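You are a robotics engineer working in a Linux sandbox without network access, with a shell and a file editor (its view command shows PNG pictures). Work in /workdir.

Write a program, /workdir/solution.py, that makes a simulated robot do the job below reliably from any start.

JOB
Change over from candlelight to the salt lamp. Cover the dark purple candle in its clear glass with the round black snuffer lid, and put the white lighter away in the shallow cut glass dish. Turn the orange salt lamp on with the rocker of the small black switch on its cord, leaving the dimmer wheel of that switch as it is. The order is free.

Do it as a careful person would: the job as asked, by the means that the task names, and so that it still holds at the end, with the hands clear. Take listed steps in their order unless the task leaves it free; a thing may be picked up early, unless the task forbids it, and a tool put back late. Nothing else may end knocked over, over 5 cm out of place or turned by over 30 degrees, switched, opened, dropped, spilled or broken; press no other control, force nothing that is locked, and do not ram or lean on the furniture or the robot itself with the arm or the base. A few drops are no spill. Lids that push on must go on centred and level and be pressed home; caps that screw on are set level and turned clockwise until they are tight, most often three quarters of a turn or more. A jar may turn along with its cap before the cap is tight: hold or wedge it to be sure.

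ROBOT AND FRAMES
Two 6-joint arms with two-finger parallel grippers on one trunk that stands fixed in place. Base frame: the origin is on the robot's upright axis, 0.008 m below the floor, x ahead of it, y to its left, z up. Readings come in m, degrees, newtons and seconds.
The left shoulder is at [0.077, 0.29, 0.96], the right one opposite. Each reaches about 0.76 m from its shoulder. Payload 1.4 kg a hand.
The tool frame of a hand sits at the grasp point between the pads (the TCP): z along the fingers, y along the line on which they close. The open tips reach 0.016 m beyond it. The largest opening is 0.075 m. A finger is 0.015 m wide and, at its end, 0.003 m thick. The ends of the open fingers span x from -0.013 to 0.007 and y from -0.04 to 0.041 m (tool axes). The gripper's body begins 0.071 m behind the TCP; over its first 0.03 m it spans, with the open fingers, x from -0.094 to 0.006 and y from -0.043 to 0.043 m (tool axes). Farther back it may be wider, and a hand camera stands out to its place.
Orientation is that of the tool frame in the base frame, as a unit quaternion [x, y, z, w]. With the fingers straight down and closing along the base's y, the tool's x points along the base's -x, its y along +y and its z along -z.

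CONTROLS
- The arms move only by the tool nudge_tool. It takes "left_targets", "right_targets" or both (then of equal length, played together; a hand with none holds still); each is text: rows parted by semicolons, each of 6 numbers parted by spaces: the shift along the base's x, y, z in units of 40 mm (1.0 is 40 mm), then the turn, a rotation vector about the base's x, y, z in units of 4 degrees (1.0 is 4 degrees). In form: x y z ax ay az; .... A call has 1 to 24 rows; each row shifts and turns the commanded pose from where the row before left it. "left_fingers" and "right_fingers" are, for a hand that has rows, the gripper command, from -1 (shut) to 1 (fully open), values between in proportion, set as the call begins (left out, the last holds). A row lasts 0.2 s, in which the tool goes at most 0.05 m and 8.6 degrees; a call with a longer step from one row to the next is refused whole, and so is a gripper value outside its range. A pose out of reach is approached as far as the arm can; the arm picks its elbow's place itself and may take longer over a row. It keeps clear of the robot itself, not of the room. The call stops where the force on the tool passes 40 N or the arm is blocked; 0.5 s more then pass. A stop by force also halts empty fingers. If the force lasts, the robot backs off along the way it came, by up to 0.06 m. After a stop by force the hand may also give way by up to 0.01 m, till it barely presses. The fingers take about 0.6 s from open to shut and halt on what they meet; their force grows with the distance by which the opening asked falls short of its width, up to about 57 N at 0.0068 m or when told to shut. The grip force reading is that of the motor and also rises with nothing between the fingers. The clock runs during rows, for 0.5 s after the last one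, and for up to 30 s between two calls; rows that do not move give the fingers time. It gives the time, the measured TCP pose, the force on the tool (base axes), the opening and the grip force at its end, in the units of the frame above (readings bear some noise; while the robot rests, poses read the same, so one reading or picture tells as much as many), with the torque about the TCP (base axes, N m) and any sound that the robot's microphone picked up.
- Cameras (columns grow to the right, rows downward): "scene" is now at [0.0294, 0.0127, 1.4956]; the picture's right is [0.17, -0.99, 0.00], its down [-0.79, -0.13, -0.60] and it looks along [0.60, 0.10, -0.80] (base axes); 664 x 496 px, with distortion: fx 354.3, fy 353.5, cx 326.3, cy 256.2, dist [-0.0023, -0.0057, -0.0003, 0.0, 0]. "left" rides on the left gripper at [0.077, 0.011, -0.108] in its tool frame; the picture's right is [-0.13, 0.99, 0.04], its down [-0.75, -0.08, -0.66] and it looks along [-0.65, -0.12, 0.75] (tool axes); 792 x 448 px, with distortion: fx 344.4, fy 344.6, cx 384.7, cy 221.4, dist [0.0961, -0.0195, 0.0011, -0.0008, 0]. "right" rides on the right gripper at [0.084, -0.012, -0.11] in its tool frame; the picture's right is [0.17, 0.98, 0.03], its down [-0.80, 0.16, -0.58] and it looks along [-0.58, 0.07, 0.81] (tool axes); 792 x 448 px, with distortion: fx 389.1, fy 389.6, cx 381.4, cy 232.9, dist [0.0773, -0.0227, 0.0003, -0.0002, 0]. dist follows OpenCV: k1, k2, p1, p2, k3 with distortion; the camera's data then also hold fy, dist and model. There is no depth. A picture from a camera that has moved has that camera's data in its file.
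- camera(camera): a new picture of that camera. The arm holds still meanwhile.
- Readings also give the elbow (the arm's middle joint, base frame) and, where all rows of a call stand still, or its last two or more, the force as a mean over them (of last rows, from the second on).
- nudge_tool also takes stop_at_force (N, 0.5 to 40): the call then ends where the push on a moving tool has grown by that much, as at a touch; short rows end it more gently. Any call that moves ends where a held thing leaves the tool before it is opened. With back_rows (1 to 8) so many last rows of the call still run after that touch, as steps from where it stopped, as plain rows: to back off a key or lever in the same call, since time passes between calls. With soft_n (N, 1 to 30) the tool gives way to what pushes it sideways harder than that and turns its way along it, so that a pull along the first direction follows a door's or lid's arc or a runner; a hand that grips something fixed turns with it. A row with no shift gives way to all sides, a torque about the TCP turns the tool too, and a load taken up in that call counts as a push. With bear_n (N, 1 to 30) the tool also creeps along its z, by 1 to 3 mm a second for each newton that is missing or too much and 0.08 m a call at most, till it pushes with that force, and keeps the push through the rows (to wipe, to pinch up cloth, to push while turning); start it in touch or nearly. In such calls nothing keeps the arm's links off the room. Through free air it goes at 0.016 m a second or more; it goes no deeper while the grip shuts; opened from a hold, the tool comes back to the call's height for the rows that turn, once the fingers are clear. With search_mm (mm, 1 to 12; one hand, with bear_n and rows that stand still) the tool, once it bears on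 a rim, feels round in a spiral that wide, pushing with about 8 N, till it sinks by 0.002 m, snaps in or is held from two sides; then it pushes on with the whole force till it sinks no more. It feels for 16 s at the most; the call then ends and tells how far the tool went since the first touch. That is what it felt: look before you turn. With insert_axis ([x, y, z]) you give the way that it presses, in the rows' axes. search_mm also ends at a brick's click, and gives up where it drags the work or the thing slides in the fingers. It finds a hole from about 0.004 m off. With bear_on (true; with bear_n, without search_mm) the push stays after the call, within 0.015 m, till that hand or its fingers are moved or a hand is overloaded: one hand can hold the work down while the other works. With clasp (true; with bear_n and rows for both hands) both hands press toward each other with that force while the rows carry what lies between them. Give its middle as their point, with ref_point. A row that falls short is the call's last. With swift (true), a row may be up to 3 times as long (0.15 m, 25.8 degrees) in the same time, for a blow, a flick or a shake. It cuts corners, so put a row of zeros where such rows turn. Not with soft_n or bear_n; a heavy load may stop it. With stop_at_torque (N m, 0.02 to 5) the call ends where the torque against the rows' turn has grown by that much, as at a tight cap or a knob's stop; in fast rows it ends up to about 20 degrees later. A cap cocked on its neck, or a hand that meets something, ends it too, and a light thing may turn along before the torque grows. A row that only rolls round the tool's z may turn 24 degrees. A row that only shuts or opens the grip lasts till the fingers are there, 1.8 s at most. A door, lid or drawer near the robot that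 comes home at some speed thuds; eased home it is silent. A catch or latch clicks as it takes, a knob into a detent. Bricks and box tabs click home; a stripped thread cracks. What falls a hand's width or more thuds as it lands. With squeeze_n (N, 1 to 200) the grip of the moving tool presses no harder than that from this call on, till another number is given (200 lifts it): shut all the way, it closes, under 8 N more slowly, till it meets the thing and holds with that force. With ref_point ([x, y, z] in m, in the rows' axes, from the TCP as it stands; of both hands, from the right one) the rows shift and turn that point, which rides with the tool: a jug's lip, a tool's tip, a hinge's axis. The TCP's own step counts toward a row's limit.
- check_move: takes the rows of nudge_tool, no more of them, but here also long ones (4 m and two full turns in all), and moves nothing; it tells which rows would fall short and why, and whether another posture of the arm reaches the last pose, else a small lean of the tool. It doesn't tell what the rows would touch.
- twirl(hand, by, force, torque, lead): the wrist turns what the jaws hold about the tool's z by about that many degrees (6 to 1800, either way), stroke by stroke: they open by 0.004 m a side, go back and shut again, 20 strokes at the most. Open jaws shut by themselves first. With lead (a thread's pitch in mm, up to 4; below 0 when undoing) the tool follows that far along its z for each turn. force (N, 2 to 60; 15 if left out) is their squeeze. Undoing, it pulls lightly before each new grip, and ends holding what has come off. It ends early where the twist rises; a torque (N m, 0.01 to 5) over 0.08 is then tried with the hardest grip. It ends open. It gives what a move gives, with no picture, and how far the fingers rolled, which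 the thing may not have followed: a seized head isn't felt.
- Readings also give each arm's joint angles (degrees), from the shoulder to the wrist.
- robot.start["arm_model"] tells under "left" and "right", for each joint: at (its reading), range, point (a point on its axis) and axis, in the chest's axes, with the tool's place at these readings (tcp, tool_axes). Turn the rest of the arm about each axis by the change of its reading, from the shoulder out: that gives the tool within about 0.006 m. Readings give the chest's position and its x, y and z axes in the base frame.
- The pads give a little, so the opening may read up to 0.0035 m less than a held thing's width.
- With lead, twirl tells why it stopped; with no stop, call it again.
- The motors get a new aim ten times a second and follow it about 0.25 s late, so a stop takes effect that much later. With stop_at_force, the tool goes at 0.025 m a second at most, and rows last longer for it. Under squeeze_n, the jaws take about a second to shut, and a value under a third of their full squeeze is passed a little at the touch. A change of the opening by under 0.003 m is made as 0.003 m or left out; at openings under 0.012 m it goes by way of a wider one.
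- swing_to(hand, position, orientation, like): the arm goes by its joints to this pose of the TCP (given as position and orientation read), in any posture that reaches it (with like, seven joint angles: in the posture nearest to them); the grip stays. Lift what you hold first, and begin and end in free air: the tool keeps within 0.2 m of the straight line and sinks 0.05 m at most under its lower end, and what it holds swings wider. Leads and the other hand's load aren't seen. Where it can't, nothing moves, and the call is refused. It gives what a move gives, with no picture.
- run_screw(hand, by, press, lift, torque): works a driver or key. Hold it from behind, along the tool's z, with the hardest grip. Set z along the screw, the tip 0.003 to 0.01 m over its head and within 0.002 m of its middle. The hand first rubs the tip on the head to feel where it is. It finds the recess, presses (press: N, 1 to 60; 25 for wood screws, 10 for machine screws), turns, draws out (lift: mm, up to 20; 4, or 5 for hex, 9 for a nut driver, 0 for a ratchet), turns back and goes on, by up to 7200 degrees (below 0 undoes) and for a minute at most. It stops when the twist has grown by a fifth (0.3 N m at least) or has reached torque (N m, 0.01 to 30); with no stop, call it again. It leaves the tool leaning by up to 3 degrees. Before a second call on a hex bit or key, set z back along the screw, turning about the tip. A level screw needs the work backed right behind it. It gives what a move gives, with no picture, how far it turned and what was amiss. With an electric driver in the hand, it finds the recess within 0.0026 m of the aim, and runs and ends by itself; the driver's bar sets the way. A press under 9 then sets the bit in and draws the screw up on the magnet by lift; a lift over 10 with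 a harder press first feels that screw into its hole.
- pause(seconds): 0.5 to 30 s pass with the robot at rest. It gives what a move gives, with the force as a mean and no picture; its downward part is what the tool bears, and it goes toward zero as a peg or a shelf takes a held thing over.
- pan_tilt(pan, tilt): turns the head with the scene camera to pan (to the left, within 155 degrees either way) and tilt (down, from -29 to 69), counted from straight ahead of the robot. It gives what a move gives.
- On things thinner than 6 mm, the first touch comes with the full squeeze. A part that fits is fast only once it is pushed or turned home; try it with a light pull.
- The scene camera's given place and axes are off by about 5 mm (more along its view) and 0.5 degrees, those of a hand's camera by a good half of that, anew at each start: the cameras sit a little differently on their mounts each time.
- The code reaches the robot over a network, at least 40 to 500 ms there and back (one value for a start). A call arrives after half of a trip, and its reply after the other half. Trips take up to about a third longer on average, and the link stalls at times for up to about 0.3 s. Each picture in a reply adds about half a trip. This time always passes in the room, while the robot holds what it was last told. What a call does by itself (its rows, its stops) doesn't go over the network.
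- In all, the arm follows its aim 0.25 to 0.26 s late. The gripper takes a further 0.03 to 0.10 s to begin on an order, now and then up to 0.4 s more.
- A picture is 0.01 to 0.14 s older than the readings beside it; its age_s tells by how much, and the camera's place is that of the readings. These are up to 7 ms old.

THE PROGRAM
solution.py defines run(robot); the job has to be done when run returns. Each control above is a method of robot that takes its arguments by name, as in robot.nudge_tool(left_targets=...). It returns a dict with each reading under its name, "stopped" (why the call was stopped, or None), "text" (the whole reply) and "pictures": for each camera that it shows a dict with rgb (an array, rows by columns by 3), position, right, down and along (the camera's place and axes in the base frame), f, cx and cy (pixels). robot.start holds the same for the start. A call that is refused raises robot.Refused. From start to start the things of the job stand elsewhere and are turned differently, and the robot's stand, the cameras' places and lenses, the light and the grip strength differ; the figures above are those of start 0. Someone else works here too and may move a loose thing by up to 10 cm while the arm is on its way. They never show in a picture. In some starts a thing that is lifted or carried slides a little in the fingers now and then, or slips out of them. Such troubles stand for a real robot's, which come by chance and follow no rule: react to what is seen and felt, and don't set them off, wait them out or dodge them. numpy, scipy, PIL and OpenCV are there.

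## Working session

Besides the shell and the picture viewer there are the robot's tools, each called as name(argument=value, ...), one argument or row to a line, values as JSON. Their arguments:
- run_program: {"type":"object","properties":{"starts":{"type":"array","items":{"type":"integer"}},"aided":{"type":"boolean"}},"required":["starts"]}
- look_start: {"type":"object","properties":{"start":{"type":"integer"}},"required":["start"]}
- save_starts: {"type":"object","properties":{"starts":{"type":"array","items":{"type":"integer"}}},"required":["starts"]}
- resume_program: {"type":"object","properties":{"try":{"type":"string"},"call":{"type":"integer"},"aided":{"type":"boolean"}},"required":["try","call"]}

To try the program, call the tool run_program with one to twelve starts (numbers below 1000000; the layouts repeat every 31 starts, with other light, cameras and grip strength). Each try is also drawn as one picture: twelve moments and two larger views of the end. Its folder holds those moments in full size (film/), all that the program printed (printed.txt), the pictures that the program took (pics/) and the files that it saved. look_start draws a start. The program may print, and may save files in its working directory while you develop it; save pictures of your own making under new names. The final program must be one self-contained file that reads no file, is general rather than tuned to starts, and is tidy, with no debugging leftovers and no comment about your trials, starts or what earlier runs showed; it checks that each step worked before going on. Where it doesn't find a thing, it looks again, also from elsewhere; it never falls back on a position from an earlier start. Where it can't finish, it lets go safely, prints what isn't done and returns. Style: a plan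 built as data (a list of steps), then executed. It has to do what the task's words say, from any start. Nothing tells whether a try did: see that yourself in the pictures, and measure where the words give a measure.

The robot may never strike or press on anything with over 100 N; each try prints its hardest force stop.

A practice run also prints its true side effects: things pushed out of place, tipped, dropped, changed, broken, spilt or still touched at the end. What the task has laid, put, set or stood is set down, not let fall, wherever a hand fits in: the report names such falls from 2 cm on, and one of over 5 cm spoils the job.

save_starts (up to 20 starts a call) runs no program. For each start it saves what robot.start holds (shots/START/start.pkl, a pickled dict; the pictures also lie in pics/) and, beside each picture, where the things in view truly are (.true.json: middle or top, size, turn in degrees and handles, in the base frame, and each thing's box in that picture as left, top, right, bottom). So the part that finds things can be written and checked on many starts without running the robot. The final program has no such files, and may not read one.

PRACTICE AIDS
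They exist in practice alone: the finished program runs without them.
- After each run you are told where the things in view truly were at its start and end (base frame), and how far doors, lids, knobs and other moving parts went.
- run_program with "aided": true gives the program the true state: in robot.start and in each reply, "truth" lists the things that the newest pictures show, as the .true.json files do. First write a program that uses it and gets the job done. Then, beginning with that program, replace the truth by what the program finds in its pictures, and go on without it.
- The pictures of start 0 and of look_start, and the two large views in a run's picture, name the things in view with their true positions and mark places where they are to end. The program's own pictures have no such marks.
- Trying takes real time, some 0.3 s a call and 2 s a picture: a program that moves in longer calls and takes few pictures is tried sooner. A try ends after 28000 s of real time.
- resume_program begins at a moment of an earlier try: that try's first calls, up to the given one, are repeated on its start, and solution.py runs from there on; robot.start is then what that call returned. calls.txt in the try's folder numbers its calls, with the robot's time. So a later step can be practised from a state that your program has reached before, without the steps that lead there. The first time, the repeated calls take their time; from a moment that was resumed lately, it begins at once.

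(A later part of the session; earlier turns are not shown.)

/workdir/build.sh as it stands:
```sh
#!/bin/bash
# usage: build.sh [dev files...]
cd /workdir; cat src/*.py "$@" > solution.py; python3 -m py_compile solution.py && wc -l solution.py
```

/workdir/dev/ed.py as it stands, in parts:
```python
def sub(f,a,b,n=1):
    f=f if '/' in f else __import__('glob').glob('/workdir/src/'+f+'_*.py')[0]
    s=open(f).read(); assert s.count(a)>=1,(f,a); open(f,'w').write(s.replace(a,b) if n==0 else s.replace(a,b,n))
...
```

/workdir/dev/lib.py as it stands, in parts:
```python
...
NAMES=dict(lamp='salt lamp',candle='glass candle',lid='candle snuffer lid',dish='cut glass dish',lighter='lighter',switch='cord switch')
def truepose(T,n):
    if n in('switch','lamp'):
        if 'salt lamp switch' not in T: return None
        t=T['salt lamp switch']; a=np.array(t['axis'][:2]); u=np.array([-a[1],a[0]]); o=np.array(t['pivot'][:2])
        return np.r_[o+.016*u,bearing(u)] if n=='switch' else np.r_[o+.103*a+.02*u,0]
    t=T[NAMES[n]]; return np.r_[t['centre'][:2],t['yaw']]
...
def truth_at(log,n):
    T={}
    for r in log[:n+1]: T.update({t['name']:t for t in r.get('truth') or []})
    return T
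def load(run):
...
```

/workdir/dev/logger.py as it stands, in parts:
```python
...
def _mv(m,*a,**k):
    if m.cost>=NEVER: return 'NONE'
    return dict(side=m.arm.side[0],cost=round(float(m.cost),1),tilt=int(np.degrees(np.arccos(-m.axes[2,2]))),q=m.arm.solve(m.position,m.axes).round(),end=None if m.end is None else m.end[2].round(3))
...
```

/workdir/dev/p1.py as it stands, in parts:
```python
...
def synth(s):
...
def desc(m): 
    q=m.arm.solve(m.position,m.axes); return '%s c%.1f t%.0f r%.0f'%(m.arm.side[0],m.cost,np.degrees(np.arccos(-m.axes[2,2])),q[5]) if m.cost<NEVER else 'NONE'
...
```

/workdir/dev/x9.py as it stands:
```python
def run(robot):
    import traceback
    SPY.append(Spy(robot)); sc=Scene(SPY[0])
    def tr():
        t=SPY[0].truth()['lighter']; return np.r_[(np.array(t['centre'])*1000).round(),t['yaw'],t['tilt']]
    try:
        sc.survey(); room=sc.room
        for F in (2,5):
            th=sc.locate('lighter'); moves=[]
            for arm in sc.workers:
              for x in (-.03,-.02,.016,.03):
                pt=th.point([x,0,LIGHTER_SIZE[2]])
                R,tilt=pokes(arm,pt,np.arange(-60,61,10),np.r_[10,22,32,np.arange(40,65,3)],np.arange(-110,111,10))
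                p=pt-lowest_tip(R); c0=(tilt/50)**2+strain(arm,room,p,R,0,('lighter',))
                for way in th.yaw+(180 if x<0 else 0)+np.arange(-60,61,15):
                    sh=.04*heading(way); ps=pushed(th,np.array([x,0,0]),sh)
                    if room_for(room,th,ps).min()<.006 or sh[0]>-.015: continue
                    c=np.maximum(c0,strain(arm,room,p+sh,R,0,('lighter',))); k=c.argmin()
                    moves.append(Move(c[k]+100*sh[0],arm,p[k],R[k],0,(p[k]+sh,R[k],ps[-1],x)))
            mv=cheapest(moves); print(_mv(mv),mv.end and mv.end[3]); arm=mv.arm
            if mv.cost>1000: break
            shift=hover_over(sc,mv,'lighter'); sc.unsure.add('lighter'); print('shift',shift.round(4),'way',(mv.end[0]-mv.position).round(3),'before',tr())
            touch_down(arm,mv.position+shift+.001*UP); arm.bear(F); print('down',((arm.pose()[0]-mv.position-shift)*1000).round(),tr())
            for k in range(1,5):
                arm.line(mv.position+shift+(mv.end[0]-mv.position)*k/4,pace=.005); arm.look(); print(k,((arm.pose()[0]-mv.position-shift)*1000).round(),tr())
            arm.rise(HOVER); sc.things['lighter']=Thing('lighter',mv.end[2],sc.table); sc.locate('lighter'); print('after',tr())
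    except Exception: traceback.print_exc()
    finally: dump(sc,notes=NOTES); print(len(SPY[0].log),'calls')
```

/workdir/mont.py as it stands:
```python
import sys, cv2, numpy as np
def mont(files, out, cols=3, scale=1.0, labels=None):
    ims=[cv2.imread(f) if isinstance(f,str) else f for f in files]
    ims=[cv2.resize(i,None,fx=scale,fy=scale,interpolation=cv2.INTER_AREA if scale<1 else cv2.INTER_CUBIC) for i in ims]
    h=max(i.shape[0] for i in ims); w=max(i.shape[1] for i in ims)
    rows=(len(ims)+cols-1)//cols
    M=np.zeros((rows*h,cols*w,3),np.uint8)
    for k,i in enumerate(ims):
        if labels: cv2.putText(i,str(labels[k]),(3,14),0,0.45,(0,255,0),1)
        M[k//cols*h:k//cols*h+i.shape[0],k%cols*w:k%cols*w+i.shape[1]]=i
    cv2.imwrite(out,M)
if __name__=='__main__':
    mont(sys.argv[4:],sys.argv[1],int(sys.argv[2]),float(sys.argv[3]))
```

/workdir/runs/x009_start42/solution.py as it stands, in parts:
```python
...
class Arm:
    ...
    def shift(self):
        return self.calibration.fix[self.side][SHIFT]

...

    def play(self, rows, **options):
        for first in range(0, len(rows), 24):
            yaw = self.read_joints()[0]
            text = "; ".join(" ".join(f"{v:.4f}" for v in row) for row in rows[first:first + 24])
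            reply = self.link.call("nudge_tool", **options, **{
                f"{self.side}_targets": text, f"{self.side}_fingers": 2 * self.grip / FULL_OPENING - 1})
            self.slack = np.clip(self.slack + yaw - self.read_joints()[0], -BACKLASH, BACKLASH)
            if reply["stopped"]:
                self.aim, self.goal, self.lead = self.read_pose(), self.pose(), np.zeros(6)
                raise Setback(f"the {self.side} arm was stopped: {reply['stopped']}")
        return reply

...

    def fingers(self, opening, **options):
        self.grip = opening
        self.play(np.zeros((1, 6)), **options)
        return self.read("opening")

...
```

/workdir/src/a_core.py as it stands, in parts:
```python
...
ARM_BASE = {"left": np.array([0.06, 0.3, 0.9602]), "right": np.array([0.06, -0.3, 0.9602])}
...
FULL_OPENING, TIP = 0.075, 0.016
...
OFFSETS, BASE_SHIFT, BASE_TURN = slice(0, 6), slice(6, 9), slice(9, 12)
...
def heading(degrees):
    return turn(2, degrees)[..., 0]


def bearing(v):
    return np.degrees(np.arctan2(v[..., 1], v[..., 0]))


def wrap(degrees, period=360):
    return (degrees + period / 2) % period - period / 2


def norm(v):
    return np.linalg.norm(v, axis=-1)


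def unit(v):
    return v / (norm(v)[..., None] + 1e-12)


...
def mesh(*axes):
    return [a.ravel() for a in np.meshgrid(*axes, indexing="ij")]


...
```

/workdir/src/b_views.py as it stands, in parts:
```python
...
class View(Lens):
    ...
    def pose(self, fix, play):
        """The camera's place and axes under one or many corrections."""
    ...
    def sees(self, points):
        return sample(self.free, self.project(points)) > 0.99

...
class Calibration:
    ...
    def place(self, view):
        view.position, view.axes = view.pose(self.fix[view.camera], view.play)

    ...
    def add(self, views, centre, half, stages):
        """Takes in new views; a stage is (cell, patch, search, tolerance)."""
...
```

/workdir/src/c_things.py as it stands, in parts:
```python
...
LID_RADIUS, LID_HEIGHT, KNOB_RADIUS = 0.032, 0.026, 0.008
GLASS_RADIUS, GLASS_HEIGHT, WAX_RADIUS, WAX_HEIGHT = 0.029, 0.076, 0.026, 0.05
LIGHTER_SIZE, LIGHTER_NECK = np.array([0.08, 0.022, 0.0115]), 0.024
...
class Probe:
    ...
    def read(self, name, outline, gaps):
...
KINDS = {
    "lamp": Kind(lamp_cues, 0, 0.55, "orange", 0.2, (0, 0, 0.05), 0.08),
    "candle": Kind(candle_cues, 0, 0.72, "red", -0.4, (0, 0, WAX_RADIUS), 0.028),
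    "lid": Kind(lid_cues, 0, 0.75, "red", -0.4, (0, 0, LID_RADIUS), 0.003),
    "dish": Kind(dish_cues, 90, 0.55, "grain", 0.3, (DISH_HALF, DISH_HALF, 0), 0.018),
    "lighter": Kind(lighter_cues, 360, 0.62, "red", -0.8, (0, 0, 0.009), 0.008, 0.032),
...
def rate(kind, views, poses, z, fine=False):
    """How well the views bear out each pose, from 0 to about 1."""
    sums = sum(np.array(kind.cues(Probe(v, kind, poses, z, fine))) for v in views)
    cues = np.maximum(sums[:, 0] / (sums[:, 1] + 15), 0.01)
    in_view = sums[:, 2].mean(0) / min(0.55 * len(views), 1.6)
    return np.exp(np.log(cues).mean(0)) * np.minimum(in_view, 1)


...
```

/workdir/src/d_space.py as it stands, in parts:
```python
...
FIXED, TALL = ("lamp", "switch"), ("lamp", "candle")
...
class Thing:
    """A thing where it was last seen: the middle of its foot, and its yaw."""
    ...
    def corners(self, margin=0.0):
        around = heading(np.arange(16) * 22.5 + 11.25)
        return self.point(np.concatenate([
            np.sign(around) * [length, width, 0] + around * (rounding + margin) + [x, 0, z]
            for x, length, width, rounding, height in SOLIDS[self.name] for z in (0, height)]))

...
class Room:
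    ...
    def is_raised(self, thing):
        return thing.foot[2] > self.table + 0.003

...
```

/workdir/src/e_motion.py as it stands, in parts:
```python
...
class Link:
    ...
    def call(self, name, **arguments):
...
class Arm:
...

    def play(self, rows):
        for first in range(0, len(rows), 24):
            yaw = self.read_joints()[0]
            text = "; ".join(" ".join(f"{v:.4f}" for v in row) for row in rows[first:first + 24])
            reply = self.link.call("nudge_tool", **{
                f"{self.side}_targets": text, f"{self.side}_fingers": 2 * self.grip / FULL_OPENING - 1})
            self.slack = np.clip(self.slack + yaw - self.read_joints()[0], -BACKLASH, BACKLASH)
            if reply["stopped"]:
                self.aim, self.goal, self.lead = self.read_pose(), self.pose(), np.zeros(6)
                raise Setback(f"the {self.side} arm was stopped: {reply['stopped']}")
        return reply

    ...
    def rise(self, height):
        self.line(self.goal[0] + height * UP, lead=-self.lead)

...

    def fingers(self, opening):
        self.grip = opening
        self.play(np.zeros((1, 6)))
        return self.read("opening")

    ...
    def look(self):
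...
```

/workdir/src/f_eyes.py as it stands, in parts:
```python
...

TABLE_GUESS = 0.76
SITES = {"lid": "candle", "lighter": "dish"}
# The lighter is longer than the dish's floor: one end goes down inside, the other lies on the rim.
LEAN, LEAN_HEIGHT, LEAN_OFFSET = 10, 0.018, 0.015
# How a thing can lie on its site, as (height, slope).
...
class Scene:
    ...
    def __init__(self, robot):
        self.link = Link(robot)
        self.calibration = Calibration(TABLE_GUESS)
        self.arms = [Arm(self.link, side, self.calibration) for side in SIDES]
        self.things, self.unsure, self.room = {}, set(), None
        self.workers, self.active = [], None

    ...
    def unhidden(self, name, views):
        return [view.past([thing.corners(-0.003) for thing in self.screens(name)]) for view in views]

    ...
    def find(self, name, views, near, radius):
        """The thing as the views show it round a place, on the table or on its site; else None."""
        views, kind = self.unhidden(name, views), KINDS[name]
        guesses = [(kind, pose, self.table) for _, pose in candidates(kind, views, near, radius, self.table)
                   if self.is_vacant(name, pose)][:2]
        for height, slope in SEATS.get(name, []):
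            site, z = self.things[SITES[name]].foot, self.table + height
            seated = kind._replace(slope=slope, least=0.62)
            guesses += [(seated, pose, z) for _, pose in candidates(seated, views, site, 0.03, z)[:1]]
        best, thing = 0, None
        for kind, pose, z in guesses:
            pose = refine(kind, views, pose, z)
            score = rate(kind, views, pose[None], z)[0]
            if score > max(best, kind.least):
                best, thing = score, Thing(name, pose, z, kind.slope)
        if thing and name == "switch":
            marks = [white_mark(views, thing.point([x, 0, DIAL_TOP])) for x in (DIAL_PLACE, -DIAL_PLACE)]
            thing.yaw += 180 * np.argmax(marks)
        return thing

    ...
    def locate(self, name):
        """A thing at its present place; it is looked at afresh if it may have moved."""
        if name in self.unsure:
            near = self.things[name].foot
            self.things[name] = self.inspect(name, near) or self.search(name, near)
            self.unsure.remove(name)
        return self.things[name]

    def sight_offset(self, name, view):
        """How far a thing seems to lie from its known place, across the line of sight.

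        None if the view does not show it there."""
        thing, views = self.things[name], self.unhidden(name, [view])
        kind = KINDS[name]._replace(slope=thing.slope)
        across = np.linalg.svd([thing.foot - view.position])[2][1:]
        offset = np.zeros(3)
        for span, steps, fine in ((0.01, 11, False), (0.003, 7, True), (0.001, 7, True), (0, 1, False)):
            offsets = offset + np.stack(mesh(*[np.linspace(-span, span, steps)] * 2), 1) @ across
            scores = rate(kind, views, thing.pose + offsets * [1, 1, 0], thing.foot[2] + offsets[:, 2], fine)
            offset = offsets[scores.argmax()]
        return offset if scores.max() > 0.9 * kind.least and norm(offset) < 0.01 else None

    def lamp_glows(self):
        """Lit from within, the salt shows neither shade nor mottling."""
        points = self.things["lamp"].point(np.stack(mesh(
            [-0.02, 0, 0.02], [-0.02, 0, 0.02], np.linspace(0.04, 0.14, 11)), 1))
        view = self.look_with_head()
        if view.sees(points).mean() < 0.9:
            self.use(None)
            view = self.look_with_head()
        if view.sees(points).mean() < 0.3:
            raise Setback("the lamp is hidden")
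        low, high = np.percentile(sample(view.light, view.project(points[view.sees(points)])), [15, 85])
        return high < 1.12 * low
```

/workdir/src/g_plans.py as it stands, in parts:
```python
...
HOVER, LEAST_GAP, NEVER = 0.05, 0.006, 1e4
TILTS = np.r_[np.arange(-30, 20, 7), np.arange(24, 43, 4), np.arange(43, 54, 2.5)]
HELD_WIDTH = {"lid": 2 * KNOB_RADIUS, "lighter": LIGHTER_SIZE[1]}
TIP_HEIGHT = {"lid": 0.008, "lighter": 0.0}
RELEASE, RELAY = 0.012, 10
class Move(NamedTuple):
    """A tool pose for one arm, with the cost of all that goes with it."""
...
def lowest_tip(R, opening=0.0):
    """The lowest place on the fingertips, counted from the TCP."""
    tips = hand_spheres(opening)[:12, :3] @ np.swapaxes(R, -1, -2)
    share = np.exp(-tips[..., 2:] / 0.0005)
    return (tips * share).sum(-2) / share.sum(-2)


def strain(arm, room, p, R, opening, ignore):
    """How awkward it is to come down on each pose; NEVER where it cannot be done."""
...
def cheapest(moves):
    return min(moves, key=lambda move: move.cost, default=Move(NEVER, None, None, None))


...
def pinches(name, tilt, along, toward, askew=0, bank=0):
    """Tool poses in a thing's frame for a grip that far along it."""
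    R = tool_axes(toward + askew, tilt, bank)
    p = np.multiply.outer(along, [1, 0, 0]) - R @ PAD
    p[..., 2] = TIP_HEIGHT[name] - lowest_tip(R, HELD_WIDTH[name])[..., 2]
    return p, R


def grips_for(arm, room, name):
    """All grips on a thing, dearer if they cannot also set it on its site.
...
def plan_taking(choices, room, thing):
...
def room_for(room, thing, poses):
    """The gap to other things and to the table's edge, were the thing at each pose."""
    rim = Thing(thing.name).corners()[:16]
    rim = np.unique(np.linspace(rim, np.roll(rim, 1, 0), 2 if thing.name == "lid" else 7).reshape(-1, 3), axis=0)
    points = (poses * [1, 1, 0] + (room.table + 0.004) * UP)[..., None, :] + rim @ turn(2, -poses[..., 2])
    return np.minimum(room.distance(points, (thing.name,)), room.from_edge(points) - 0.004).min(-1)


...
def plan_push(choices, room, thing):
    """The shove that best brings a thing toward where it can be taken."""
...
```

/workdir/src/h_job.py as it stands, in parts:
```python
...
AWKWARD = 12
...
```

View /workdir/tmp.png

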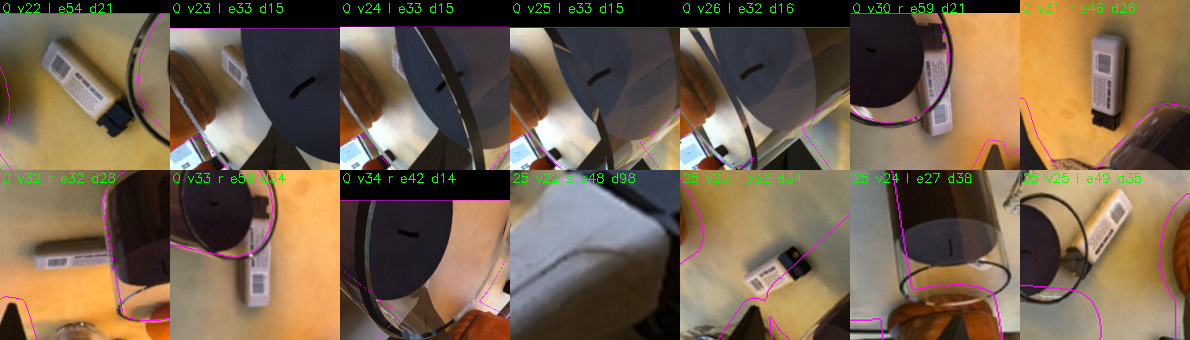

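```bash
cd /workdir && python3 - <<'EOF'
s=open('dev/x9.py').read()
s=s.replace("for F in (2,5):","for F,sg in ((3,1),(3,-1),(1.5,1),(1.5,-1),(3,1)):").replace("(-.03,-.02,.016,.03)","(-.023,-.012,0,.012,.02)")
s=s.replace("th.yaw+(180 if x<0 else 0)+np.arange(-60,61,15)","th.yaw+np.array([0,-15,15,180,165,195])").replace("sh=.04*","sh=.03*")
s=s.replace("or sh[0]>-.015","or sg*sh[0]>-.005").replace("100*sh[0]","100*sg*sh[0]").replace("<.006 or","<.004 or")
s=s.replace("print(_mv(mv),mv.end and mv.end[3]); arm=mv.arm","arm=mv.arm")
s=s.replace("print('shift',shift.round(4),'way',(mv.end[0]-mv.position).round(3),'before',tr())","t0=tr(); m=_mv(mv); print(F,m['side'],m['tilt'],m['q'][[2,5]],mv.end[3],'off',round(wrap(bearing(mv.end[0]-mv.position)-th.yaw,180)),end=' ')")
s=s.replace("print('down',((arm.pose()[0]-mv.position-shift)*1000).round(),tr())","print('down',((arm.pose()[0]-mv.position-shift)*1000).round(),end=' ')")
s=s.replace("; arm.look(); print(k,((arm.pose()[0]-mv.position-shift)*1000).round(),tr())","")
s=s.replace("arm.rise(HOVER);","print('end',((arm.pose()[0]-mv.position-shift)*1000).round(),end=' '); arm.rise(HOVER);").replace("print('after',tr())","print('moved',tr()-t0)")
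open('dev/x9.py','w').write(s)
EOF
./build.sh dev/logger.py dev/x9.py
```

```text
1884 solution.py
```

run_program(
  starts=[24,17,9],
  aided=true,
)

```text
start 24: the program ran to its end; ended at 160 s after 66 calls; force stops 0; side effects: none; picture: runs/029_start24/film.png
truly, at the start (base frame, m): candle snuffer lid middle [0.522, 0.021, 0.782], turned -99.0 degrees; glass candle middle [0.642, -0.088, 0.808], turned 39.0 degrees; lighter middle [0.719, -0.043, 0.775], turned 12.0 degrees; cut glass dish middle [0.631, 0.066, 0.78], turned -147.0 degrees; lipstick cap middle [0.434, 0.067, 0.819], turned -177.0 degrees; lipstick cap middle [0.468, 0.135, 0.819], turned -149.0 degrees; lipstick middle [0.434, 0.067, 0.802], turned -177.0 degrees; lipstick middle [0.468, 0.135, 0.802], turned -149.0 degrees; lipstick cap middle [0.534, 0.091, 0.819], turned -140.0 degrees; lipstick middle [0.534, 0.091, 0.802], turned -140.0 degrees; palette lid middle [0.58, 0.237, 0.78], turned to -0.0 degrees (shut 0.0, open 135.0); eyeshadow palette middle [0.58, 0.237, 0.773], turned -74.0 degrees; eyeshadow pot lid middle [0.671, 0.164, 0.789], turned -134.0 degrees; eyeshadow pot middle [0.671, 0.164, 0.78], turned -134.0 degrees; swatch card middle [0.658, 0.309, 0.77], turned -128.0 degrees
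truly, at the end (base frame, m): candle snuffer lid middle [0.522, 0.021, 0.782], turned -99.0 degrees; glass candle middle [0.617, -0.04, 0.808], turned 38.0 degrees; lighter middle [0.719, -0.043, 0.775], turned 12.0 degrees; cut glass dish middle [0.631, 0.066, 0.78], turned -147.0 degrees; salt lamp switch middle [0.763, -0.228, 0.784], turned to -12.0 degrees (shut -12.0, open 12.0); lipstick cap middle [0.534, 0.091, 0.819], turned -140.0 degrees; makeup sponge middle [0.735, 0.102, 0.788]; lipstick middle [0.534, 0.091, 0.802], turned -140.0 degrees; glass lid middle [0.8, 0.041, 0.84], turned -134.0 degrees; eyeshadow pot lid middle [0.671, 0.164, 0.789], turned -134.0 degrees; lighter button middle [0.757, -0.041, 0.775], slid to -0.0 (shut 0.0, open 0.004); cotton swab middle [0.798, 0.034, 0.804], turned 163.0 degrees; cotton swab middle [0.8, 0.04, 0.806], turned 164.0 degrees; nail polish cap middle [0.729, 0.162, 0.807], turned -146.0 degrees; cotton swab middle [0.8, 0.038, 0.801], turned -172.0 degrees; cotton swab middle [0.801, 0.047, 0.804], turned 164.0 degrees
truly, parts that move: palette lid turns from 0 (shut) to 135 (open) degrees: -0 at the start, -0 to -0 on the way, -0 at the end; salt lamp switch turns from -12 (shut) to 12 (open) degrees: -12 at the start, -12 to -12 on the way, -12 at the end; lighter button slides from 0 (shut) to 4 (open) mm: -0 at the start, -0 to -0 on the way, -0 at the end; dimmer dial turns from -120 (shut) to 120 (open) degrees: 120 at the start, 120 to 120 on the way, 120 at the end
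67 calls

start 17: the program ran to its end; ended at 176 s after 76 calls; force stops 0; side effects: none; picture: runs/029_start17/film.png
truly, at the start (base frame, m): candle snuffer lid middle [0.528, 0.12, 0.779], turned 171.0 degrees; glass candle middle [0.615, 0.074, 0.804], turned 47.0 degrees; lighter middle [0.717, 0.067, 0.772], turned -34.0 degrees; cut glass dish middle [0.623, 0.209, 0.777], turned -143.0 degrees; lipstick cap middle [0.452, 0.204, 0.815], turned -116.0 degrees; lipstick middle [0.452, 0.204, 0.799], turned -116.0 degrees; lipstick cap middle [0.458, 0.288, 0.815], turned 177.0 degrees; lipstick middle [0.458, 0.288, 0.799], turned 177.0 degrees; lipstick cap middle [0.544, 0.258, 0.815], turned -149.0 degrees; lipstick middle [0.544, 0.258, 0.799], turned -149.0 degrees; palette lid middle [0.617, 0.344, 0.777], turned to -0.0 degrees (shut 0.0, open 135.0); eyeshadow palette middle [0.617, 0.344, 0.77], turned -85.0 degrees; eyeshadow pot lid middle [0.677, 0.313, 0.786], turned -116.0 degrees; eyeshadow pot middle [0.677, 0.313, 0.776], turned -116.0 degrees; nail polish cap middle [0.735, 0.282, 0.803], turned -152.0 degrees; makeup sponge middle [0.735, 0.222, 0.785]
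truly, at the end (base frame, m): candle snuffer lid middle [0.528, 0.12, 0.779], turned 171.0 degrees; glass candle middle [0.615, 0.074, 0.804], turned 47.0 degrees; lighter middle [0.717, 0.067, 0.772], turned -34.0 degrees; cut glass dish middle [0.623, 0.209, 0.777], turned -143.0 degrees; glass lid middle [0.797, 0.14, 0.836], turned -134.0 degrees; lighter button middle [0.744, 0.041, 0.772], slid to -0.0 (shut 0.0, open 0.004); cotton swab middle [0.796, 0.133, 0.801], turned 164.0 degrees; cotton swab middle [0.797, 0.139, 0.802], turned 165.0 degrees; cotton swab middle [0.799, 0.126, 0.798], turned -172.0 degrees; cotton swab middle [0.798, 0.131, 0.798], turned -172.0 degrees; cotton swab middle [0.797, 0.137, 0.798], turned -172.0 degrees; cotton swab middle [0.797, 0.142, 0.798], turned -172.0 degrees; cotton swab middle [0.799, 0.146, 0.801], turned 165.0 degrees; cotton swab middle [0.796, 0.148, 0.798], turned -172.0 degrees; cotton swab middle [0.795, 0.153, 0.797], turned -172.0 degrees; cotton pad middle [0.797, 0.14, 0.794], turned 16.0 degrees
truly, parts that move: palette lid turns from 0 (shut) to 135 (open) degrees: -0 at the start, -0 to -0 on the way, -0 at the end; salt lamp switch turns from -12 (shut) to 12 (open) degrees: -12 at the start, -12 to -12 on the way, -12 at the end; dimmer dial turns from -120 (shut) to 120 (open) degrees: 120 at the start, 120 to 120 on the way, 120 at the end; lighter button slides from 0 (shut) to 4 (open) mm: -0 at the start, -0 to -0 on the way, -0 at the end
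3 l 46 [ 46. -58.] -0.023 off 0 down [-1.  2. -6.] end [-26.  16. -16.] moved [0. 0. 0. 0. 0.]
77 calls

start 9: the program ran to its end; ended at 354 s after 161 calls; force stops 0; side effects: none; picture: runs/029_start9/film.png
truly, at the start (base frame, m): candle snuffer lid middle [0.508, 0.026, 0.768], turned -89.0 degrees; glass candle middle [0.633, -0.107, 0.793], turned -11.0 degrees; lighter middle [0.708, -0.031, 0.761], turned 152.0 degrees; cut glass dish middle [0.612, 0.099, 0.766], turned -149.0 degrees; salt lamp switch middle [0.738, -0.208, 0.77], turned to -12.0 degrees (shut -12.0, open 12.0); lipstick cap middle [0.424, 0.12, 0.805], turned -169.0 degrees; lipstick cap middle [0.46, 0.09, 0.805], turned -149.0 degrees; lipstick middle [0.424, 0.12, 0.788], turned -169.0 degrees; lipstick middle [0.46, 0.09, 0.788], turned -149.0 degrees; lipstick cap middle [0.518, 0.192, 0.805], turned 180.0 degrees; lipstick middle [0.518, 0.192, 0.788], turned 180.0 degrees; palette lid middle [0.598, 0.238, 0.766], turned to -0.0 degrees (shut 0.0, open 135.0); eyeshadow palette middle [0.598, 0.238, 0.759], turned -82.0 degrees; eyeshadow pot lid middle [0.661, 0.187, 0.775], turned -137.0 degrees; eyeshadow pot middle [0.661, 0.187, 0.766], turned -137.0 degrees; lighter button middle [0.678, -0.008, 0.761], slid to -0.0 (shut 0.0, open 0.004)
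truly, at the end (base frame, m): candle snuffer lid middle [0.508, 0.026, 0.768], turned -89.0 degrees; glass candle middle [0.633, -0.107, 0.793], turned -11.0 degrees; lighter middle [0.719, -0.037, 0.761], turned 152.0 degrees; cut glass dish middle [0.612, 0.099, 0.766], turned -149.0 degrees; salt lamp switch middle [0.738, -0.208, 0.77], turned to -12.0 degrees (shut -12.0, open 12.0); lighter button middle [0.689, -0.014, 0.761], slid to -0.0 (shut 0.0, open 0.004); glass lid middle [0.779, 0.026, 0.826], turned -141.0 degrees; cotton swab middle [0.781, 0.032, 0.79], turned 158.0 degrees; glass swab bowl middle [0.779, 0.026, 0.781], turned -141.0 degrees; cotton swab middle [0.783, 0.036, 0.79], turned 158.0 degrees; lipstick cap middle [0.46, 0.09, 0.805], turned -149.0 degrees; cotton swab middle [0.786, 0.04, 0.789], turned 158.0 degrees; makeup sponge middle [0.723, 0.123, 0.774]; lipstick middle [0.46, 0.09, 0.788], turned -149.0 degrees; dimmer dial middle [0.717, -0.186, 0.774], turned to 120.0 degrees (shut -120.0, open 120.0); salt lamp middle [0.811, -0.14, 0.852], turned 133.0 degrees
truly, parts that move: salt lamp switch turns from -12 (shut) to 12 (open) degrees: -12 at the start, -12 to -12 on the way, -12 at the end; palette lid turns from 0 (shut) to 135 (open) degrees: -0 at the start, -0 to -0 on the way, -0 at the end; lighter button slides from 0 (shut) to 4 (open) mm: -0 at the start, -0 to -0 on the way, -0 at the end; dimmer dial turns from -120 (shut) to 120 (open) degrees: 120 at the start, 120 to 120 on the way, 120 at the end
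3 l 46 [ 39. -85.] 0.02 off 15 down [-0.  0. -4.] end [-27.  11. -14.] moved [0. 0. 0. 0. 0.]
3 l 54 [ 55. -75.] 0.02 off 15 down [ 0.  2. -3.] end [25. -9. -4.] moved [ 4. -2.  0.  0.  0.]
1.5 l 49 [ 38. -75.] 0.02 off 15 down [ 0.  0. -3.] end [-26.  10. -13.] moved [-1.  0.  0.  0.  0.]
1.5 l 58 [ 55. -64.] 0.02 off 15 down [-1.  0. -2.] end [ 26. -11.  -2.] moved [ 8. -4.  0.  0.  0.]
3 l 52 [ 40. -75.] 0.02 off 15 down [-0. -0. -5.] end [-28.  12. -14.] moved [0. 0. 0. 0. 0.]
162 calls
```

```bash
cd /workdir && cat > dev/p5.py <<'EOF'
exec(open('dev/p1.py').read().split("if __name__")[0])
for s in map(int,sys.argv[1:]):
    sc=synth(s); room=sc.room; ch={a:grips_for(a,room,'lighter') for a in sc.workers}; L=room.things['lighter']
    out='%d now %s'%(s,desc(plan_taking(ch,room,L)))
    for n in('candle','dish','lid'):
        th=room.things[n]; res=[]
        for d in (.02,.038):
          for w in range(0,360,30):
            pose=th.pose+d*heading(w); room.things[n]=th
            if room_for(room,th,pose[None])[0]<.005: continue
            room.things[n]=Thing(n,pose,th.foot[2]); m=plan_taking(ch,room,L); res.append((m.cost,d,w,desc(m)))
        del room.things[n]; out+=' | %s: best %s; gone %s'%(n,min(res)[1:],desc(plan_taking(ch,room,L))); room.things[n]=th
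    print(out,flush=True)
EOF
(python3 dev/p5.py 24 26 17 15 0 4 > o1 & python3 dev/p5.py 18 22 25 30 14 21 > o2; wait); cat o1 o2
```

```text
24 now NONE | candle: best (0.02, 90, 'NONE'); gone r c6.5 t48 r0 | dish: best (0.02, 0, 'NONE'); gone NONE | lid: best (0.02, 0, 'NONE'); gone NONE
26 now NONE | candle: best (0.02, 0, 'NONE'); gone NONE | dish: best (0.02, 0, 'NONE'); gone NONE | lid: best (0.02, 0, 'NONE'); gone NONE
17 now NONE | candle: best (0.038, 180, 'l c7.4 t48 r4'); gone l c6.9 t48 r4 | dish: best (0.02, 0, 'NONE'); gone NONE | lid: best (0.02, 0, 'NONE'); gone NONE
15 now NONE | candle: best (0.038, 150, 'r c9.5 t34 r52'); gone r c5.9 t38 r63 | dish: best (0.02, 0, 'NONE'); gone l c10.2 t53 r21 | lid: best (0.02, 0, 'NONE'); gone NONE
0 now NONE | candle: best (0.02, 0, 'NONE'); gone l c9.2 t53 r4 | dish: best (0.02, 0, 'NONE'); gone NONE | lid: best (0.02, 0, 'NONE'); gone NONE
4 now NONE | candle: best (0.038, 120, 'r c7.9 t52 r-39'); gone r c7.9 t49 r-31 | dish: best (0.02, 0, 'NONE'); gone NONE | lid: best (0.02, 0, 'NONE'); gone NONE
18 now NONE | candle: best (0.038, 120, 'r c6.1 t50 r-8'); gone r c6.1 t50 r-8 | dish: best (0.02, 0, 'NONE'); gone NONE | lid: best (0.02, 0, 'NONE'); gone NONE
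22 now NONE | candle: best (0.02, 240, 'l c9.1 t43 r10'); gone l c9.1 t43 r10 | dish: best (0.02, 30, 'l c10.9 t53 r16'); gone l c10.9 t53 r16 | lid: best (0.02, 0, 'NONE'); gone NONE
25 now NONE | candle: best (0.038, 150, 'r c12.1 t50 r-3'); gone l c7.2 t50 r-16 | dish: best (0.02, 0, 'NONE'); gone NONE | lid: best (0.02, 0, 'NONE'); gone NONE
30 now NONE | candle: best (0.02, 0, 'NONE'); gone r c14.6 t53 r3 | dish: best (0.02, 0, 'NONE'); gone l c11.2 t53 r-1 | lid: best (0.02, 0, 'NONE'); gone NONE
14 now NONE | candle: best (0.038, 150, 'l c9.7 t44 r40'); gone l c8.3 t44 r39 | dish: best (0.02, 0, 'NONE'); gone NONE | lid: best (0.02, 180, 'l c10.0 t49 r50'); gone l c9.0 t53 r34
21 now r c14.5 t41 r-18 | candle: best (0.038, 300, 'r c8.1 t36 r-24'); gone r c2.7 t43 r-41 | dish: best (0.038, 330, 'l c10.7 t52 r31'); gone l c10.7 t52 r31 | lid: best (0.02, 0, 'r c14.5 t41 r-18'); gone r c14.5 t41 r-18
```

```bash
cd /workdir
cat > dev/t41.py <<'EOF'
exec(open('dev/lib.py').read())
# single view presence statistics
rows=[]; rng=np.random.default_rng(0)
def best(sc,name,thing,view,pri):
    views=sc.unhidden(name,[view]); kind=KINDS[name]._replace(slope=thing.slope)
    across=np.linalg.svd([thing.foot-view.position])[2][1:]; offset=np.zeros(3)
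    for span,steps,fine in((0.008,9,False),(0.003,7,True),(0.001,5,True),(0,1,False)):
        offsets=offset+np.stack(mesh(*[np.linspace(-span,span,steps)]*2),1)@across
        scores=rate(kind,views,thing.pose+offsets*[1,1,0],thing.foot[2]+offsets[:,2],fine); offset=offsets[(scores*(1-pri*(norm(offsets)/.01)**2)).argmax()]
    return scores.max(),norm(offset)*1000
for run in [r for a in sys.argv[1:] for r in sorted(glob.glob('runs/'+a))]:
    sc=load(run); n0=min(x[0] for x in sc.d['notes'] if x[2]=='find'); n1=sc.calibration.views[-1].ncall
    sc.things={x[3][0]:Thing(x[3][0],x[3][1][[0,1,3]],x[3][1][2]) for x in sc.d['notes'] if x[2]=='find' and x[0]<=n1 and x[3][1] is not None}
    T0=truth_at(sc.log,n0)
    for v in sc.V:
        T=truth_at(sc.log,max(v.ncall,n0)); sc.calibration.place(v)
        if norm(truepose(T,'candle')[:2]-truepose(T0,'candle')[:2])>.002: break
        for k,n in enumerate(('candle','lid','dish','lighter','switch')):
            if n!='switch' and norm(np.array(T[NAMES[n]]['centre'])-T0[NAMES[n]]['centre'])>.002: continue
            th=sc.things[n]; sh=sc.unhidden(n,[v])[0].sees(th.corners()).mean()
            if sh<.4: continue
            s=th.foot-v.position; w=Thing(n,th.pose+.05*heading(rng.uniform(0,360)),th.foot[2])
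            rows.append((k,v.camera=='scene',sh,-unit(s)[2],norm(s),*best(sc,n,th,v,0),*best(sc,n,th,v,.25),best(sc,n,w,v,.25)[0]))
        v.channels={}
R=np.array(rows); np.save('dev/pres.npy',R)
for k,n in enumerate(('candle','lid','dish','lighter','switch')):
    for nm,m in(('head',R[:,1]==1),('hand full',(R[:,1]==0)&(R[:,2]>.8)),('hand part',(R[:,1]==0)&(R[:,2]<=.8))):
        r=R[m&(R[:,0]==k)]
        if len(r): print(n,nm,len(r),'score',np.percentile(r[:,7],[0,2,10,50]).round(2),'absent',np.percentile(r[:,9],[50,80,95,100]).round(2),'off',np.percentile(r[:,6],[50,90,98]).round(1),'prior',np.percentile(r[:,8],[50,90,98]).round(1))
EOF
python3 dev/t41.py '027_*' '028_*' '029_*'
```

```text
candle head 27 score [0.87 0.87 0.88 0.91] absent [0.08 0.26 0.34 0.36] off [1.1 1.6 1.9] prior [1.  1.1 1.5]
candle hand full 218 score [0.46 0.64 0.76 0.91] absent [0.11 0.32 0.46 0.67] off [1.1 2.7 3.9] prior [1.1 2.5 3.9]
candle hand part 79 score [0.05 0.07 0.36 0.83] absent [0.04 0.27 0.43 0.7 ] off [1.8 5.2 9. ] prior [1.6 4.5 8.3]
lid head 29 score [0.83 0.83 0.84 0.89] absent [0.05 0.15 0.18 0.21] off [0.7 1.  1.5] prior [0.5 0.8 1.1]
lid hand full 170 score [0.57 0.72 0.83 0.93] absent [0.05 0.15 0.23 0.33] off [0.7 1.4 2.1] prior [0.5 1.1 2. ]
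lid hand part 17 score [0.04 0.05 0.07 0.75] absent [0.03 0.04 0.16 0.33] off [ 1.8  6.6 10.5] prior [1.4 6.6 8.1]
dish head 25 score [0.84 0.84 0.85 0.9 ] absent [0.34 0.44 0.52 0.54] off [1.8 4.4 7.9] prior [1.1 2.4 3. ]
dish hand full 111 score [0.67 0.74 0.79 0.89] absent [0.33 0.46 0.55 0.78] off [3.  6.  8.1] prior [1.6 3.6 5.3]
dish hand part 96 score [0.1  0.12 0.18 0.86] absent [0.25 0.4  0.5  0.61] off [ 4.   8.1 10.7] prior [2.5 5.7 7.7]
lighter head 18 score [0.31 0.32 0.65 0.84] absent [0.05 0.08 0.08 0.1 ] off [0.9 3.5 6.8] prior [0.7 3.  6.8]
lighter hand full 104 score [0.81 0.81 0.85 0.94] absent [0.06 0.11 0.21 0.38] off [1.1 2.1 3.3] prior [1.1 2.1 2.9]
lighter hand part 63 score [0.04 0.04 0.07 0.85] absent [0.04 0.09 0.19 0.31] off [ 1.6  7.  11.5] prior [1.1 4.1 9.9]
switch head 23 score [0.84 0.84 0.86 0.91] absent [0.09 0.38 0.4  0.44] off [1.  1.8 3. ] prior [0.7 1.4 2.6]
switch hand full 168 score [0.14 0.63 0.76 0.88] absent [0.11 0.32 0.49 0.78] off [1.6 4.  9. ] prior [1.1 2.7 3.9]
switch hand part 52 score [0.1  0.12 0.54 0.85] absent [0.07 0.26 0.51 0.55] off [2.7 6.5 9.6] prior [1.8 4.5 6. ]
```

```bash
cd /workdir && cat dev/ed.py && mkdir -p bak3 && cp src/*.py bak3/ && python3 - <<'EOF'
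exec(open('/workdir/dev/ed.py').read())
# eyes
span('f','    def sight_offset(self, name, view):','    def lamp_glows(self):','''    def sight_offset(self, name, view):
        """How far a thing seems to lie from its known place, across the line of sight.

        None if the view does not show it there."""
        thing, views = self.things[name], self.unhidden(name, [view])
        kind = KINDS[name]._replace(slope=thing.slope)
        across = np.linalg.svd([thing.foot - view.position])[2][1:]
        offset = np.zeros(3)
        for span, steps, fine in ((0.008, 9, False), (0.003, 7, True), (0.001, 5, True), (0, 1, False)):
            offsets = offset + np.stack(mesh(*[np.linspace(-span, span, steps)] * 2), 1) @ across
            scores = rate(kind, views, thing.pose + offsets * [1, 1, 0], thing.foot[2] + offsets[:, 2], fine)
            offset = offsets[(scores * (1 - (norm(offsets) / 0.02) ** 2)).argmax()]
        return offset if scores.max() > FAINT and norm(offset) < 0.008 else None

    def check(self, *views):
        """Looks afresh for the loose things that the views miss; returns those that have moved."""
        covered = [site for name, site in SITES.items()
                   if name in self.things and self.room.is_raised(self.things[name])]
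        loose = {name: self.things[name] for name in KINDS
                 if name in self.things and name not in [*FIXED, *covered]}
        for name, thing in loose.items():
            for view in self.unhidden(name, views):
                if view.sees(thing.corners()).mean() > 0.8 and self.sight_offset(name, view) is None:
                    self.unsure.add(name)
            self.locate(name)
        return [name for name, thing in loose.items() if norm(self.things[name].foot - thing.foot) > 0.005]

''')
sub('f','least=0.62)','least=FAINT)')
sub('f','TABLE_GUESS = 0.76\n','TABLE_GUESS = 0.76\n# The lowest score that bears out a thing where it is expected.\nFAINT = 0.62\n')
sub('f','self.things, self.unsure, self.room = {}, set(), None','self.things, self.homes, self.unsure, self.room = {}, {}, set(), None')
# motion
sub('e','    def play(self, rows):','    def play(self, rows, **options):')
sub('e','reply = self.link.call("nudge_tool", **{','reply = self.link.call("nudge_tool", **options, **{')
sub('e','''    def fingers(self, opening):
        self.grip = opening
        self.play(np.zeros((1, 6)))''','''    def fingers(self, opening, **options):
        self.grip = opening
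        self.play(np.zeros((1, 6)), **options)''')
# plans
sub('g','''HELD_WIDTH = {"lid": 2 * KNOB_RADIUS, "lighter": LIGHTER_SIZE[1]}
TIP_HEIGHT = {"lid": 0.008, "lighter": 0.0}''','''HELD_WIDTH = {"lid": 2 * KNOB_RADIUS, "lighter": LIGHTER_SIZE[1], "candle": 2 * GLASS_RADIUS}
TIP_HEIGHT = {"lid": 0.008, "lighter": 0.0, "candle": 0.045}''')
sub('g','2 if thing.name == "lid" else 7)','7 if thing.name == "lighter" else 2)')
open('/workdir/src/g_plans.py','a').write('''def plan_carry(arms, room, shift):
    """The best way to take the candle by its glass and carry it by a shift, barely lifted."""
    candle, way = room.things["candle"], np.linspace(0 * shift, shift, 10)
    gaps = room_for(room, candle, candle.pose + way)
    if gaps.min() < min(0.008, gaps[0] - 0.002):
        return cheapest([])
    tilt, toward = mesh(TILTS, np.arange(0, 360, 6))
    p, R = pinches("candle", tilt, 0 * tilt, toward)
    p, moves = candle.foot + p, []
    for arm in arms:
        cost = (tilt / 40) ** 2 + strain(arm, room, p + way[::3, None], R, FULL_OPENING, ("candle",)).max(0)
        moves.append(Move(cost.min(), arm, p[cost.argmin()], R[cost.argmin()], FULL_OPENING, shift))
    return cheapest(moves)


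def plan_making_way(choices, room, thing):
    """The carry of the candle that best opens the way to a thing."""
    candle, after, moves = room.things["candle"], copy(room), []
    for way, length in zip(*mesh(np.arange(0, 360, 15), np.arange(0.02, 0.13, 0.02))):
        move = plan_carry(choices, room, length * heading(way))
        if move.cost < NEVER:
            after.things = {**room.things, "candle": Thing("candle", candle.pose + move.end, room.table)}
            taking = plan_taking(choices, after, thing)
            moves.append(move._replace(cost=6 + 0.4 * move.cost + 20 * length + taking.cost))
    return cheapest(moves)


''')
EOF
cat > dev/p6.py <<'EOF'
exec(open('dev/p1.py').read().split("if __name__")[0])
def sim(s,seed,n='lighter'):
    rng=np.random.default_rng(seed*100+s); sc=synth(s); room=sc.room; out='%d/%d '%(s,seed); t=time.time()
    if seed:
        for a in sc.arms: sc.calibration.fix[a.side][OFFSETS]=rng.normal(0,[1,1,1,3,2,3])
    if seed>=2:
        k=('candle','lighter','dish','lid')[seed%4]; th=room.things[k]
        for _ in range(50):
            sh=rng.uniform(.05,.1)*heading(rng.uniform(0,360))
            if room_for(room,th,(th.pose+sh)[None])[0]>.005 and min(norm((th.foot+sh-b)[:2]) for b in ARM_BASE.values())<.7:
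                room.things[k]=Thing(k,th.pose+sh,th.foot[2]); out+='(%s %s) '%(k,(sh[:2]*100).round()); break
    for k in range(8):
        ch={a:grips_for(a,room,n) for a in sc.workers}
        th=room.things[n]; m=plan_taking(ch,room,th)
        if m.cost<=AWKWARD: break
        sl=plan_push(ch,room,th); w=plan_making_way(ch,room,th); c=[m.cost,sl.cost+1+1.5*k,w.cost]
        if min(c)>=NEVER or np.argmin(c)==0: break
        if np.argmin(c)==1:
            d=sl.end[2]-th.pose; L=norm(sl.end[0]+lowest_tip(sl.end[1])-sl.position-lowest_tip(sl.axes)); d=d*(max(L-rng.uniform(.002,.012),0)/L if seed else 1)
            out+='P(%s|w%.0f) '%(desc(sl).split(' t')[0],min(w.cost,99)); room.things[n]=Thing(n,th.pose+d,th.foot[2])
        else:
            cd=room.things['candle']; out+='W(%s %s|p%.0f) '%(desc(w),(w.end[:2]*100).round(),min(sl.cost,99)); room.things['candle']=Thing('candle',cd.pose+w.end+rng.normal(0,.002,3),cd.foot[2])
    print(out,desc(m),'%.0fs'%(time.time()-t),flush=True)
for a in sys.argv[2:]:
    for seed in map(int,sys.argv[1].split(',')): sim(int(a),seed)
EOF
(timeout 570 python3 dev/p6.py 0,1 24 26 17 15 0 4 > o1 2>&1 & timeout 570 python3 dev/p6.py 0,1 18 22 25 30 14 21 9 23 16 5 > o2 2>&1; wait); cat o1 o2
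```

```text
def sub(f,a,b,n=1):
    f=f if '/' in f else __import__('glob').glob('/workdir/src/'+f+'_*.py')[0]
    s=open(f).read(); assert s.count(a)>=1,(f,a); open(f,'w').write(s.replace(a,b) if n==0 else s.replace(a,b,n))
def span(f,a,b,new):
    f=f if '/' in f else __import__('glob').glob('/workdir/src/'+f+'_*.py')[0]
    s=open(f).read(); i=s.index(a); j=s.index(b,i) if b else len(s); open(f,'w').write(s[:i]+new+s[j:])
24/0 W(r c14.5 t40 r2 [ 4. -7.]|p23)  r c6.5 t50 r7 7s
24/1 W(r c14.5 t36 r2 [ 2. -6.]|p23)  r c6.9 t50 r14 7s
26/0 P(r c21.6|w99) P(r c21.1|w99)  r c14.5 t54 r27 23s
26/1 P(r c21.6|w99) P(r c21.0|w99)  r c13.1 t52 r30 22s
17/0 W(l c13.9 t32 r2 [-4. -1.]|p20)  l c7.4 t48 r4 8s
17/1 W(l c13.9 t32 r2 [-4. -1.]|p20)  l c6.9 t48 r4 8s
15/0 W(r c14.1 t32 r7 [ 2. -8.]|p16)  r c5.7 t38 r64 14s
15/1 W(r c14.1 t32 r7 [ 2. -8.]|p16)  r c5.7 t40 r42 14s
0/0 P(r c11.5|w19)  l c7.3 t43 r32 9s
0/1 P(r c11.5|w20) W(r c12.3 t36 r0 [ 2. -3.]|p10)  l c5.1 t40 r17 23s
4/0 P(r c13.3|w15)  l c8.3 t44 r27 14s
4/1 P(r c13.3|w15)  l c10.3 t44 r30 13s
18/0 W(r c13.0 t24 r-2 [-2.  3.]|p15)  r c6.1 t50 r-8 9s
18/1 W(r c13.1 t24 r-2 [-2.  3.]|p15)  r c6.2 t50 r-8 8s
22/0 P(l c14.8|w16)  l c10.6 t46 r14 10s
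22/1 P(l c14.8|w16)  l c11.1 t48 r15 10s
25/0 P(r c13.6|w16)  l c10.3 t54 r-2 9s
25/1 P(r c13.6|w16) W(r c14.1 t32 r4 [ 3. -5.]|p13)  l c6.7 t50 r-4 17s
30/0 P(l c15.6|w23) P(r c11.1|w17)  r c6.6 t50 r-12 14s
30/1 P(l c15.6|w23) P(l c13.3|w18)  r c7.3 t53 r-13 18s
14/0 P(l c10.3|w16)  r c5.8 t50 r-32 14s
14/1 P(l c10.3|w16)  r c7.5 t50 r-25 13s
21/0 P(r c10.3|w12)  l c4.2 t48 r14 20s
21/1 P(r c10.3|w12)  l c5.2 t46 r16 19s
9/0  l c11.9 t54 r-7 1s
9/1  l c11.9 t54 r-7 1s
23/0  r c11.2 t54 r-36 1s
23/1  r c11.2 t54 r-36 1s
16/0  r c10.1 t54 r-19 1s
16/1  r c10.0 t54 r-19 1s
5/0  l c10.1 t49 r29 1s
5/1  l c10.3 t49 r29 1s
```

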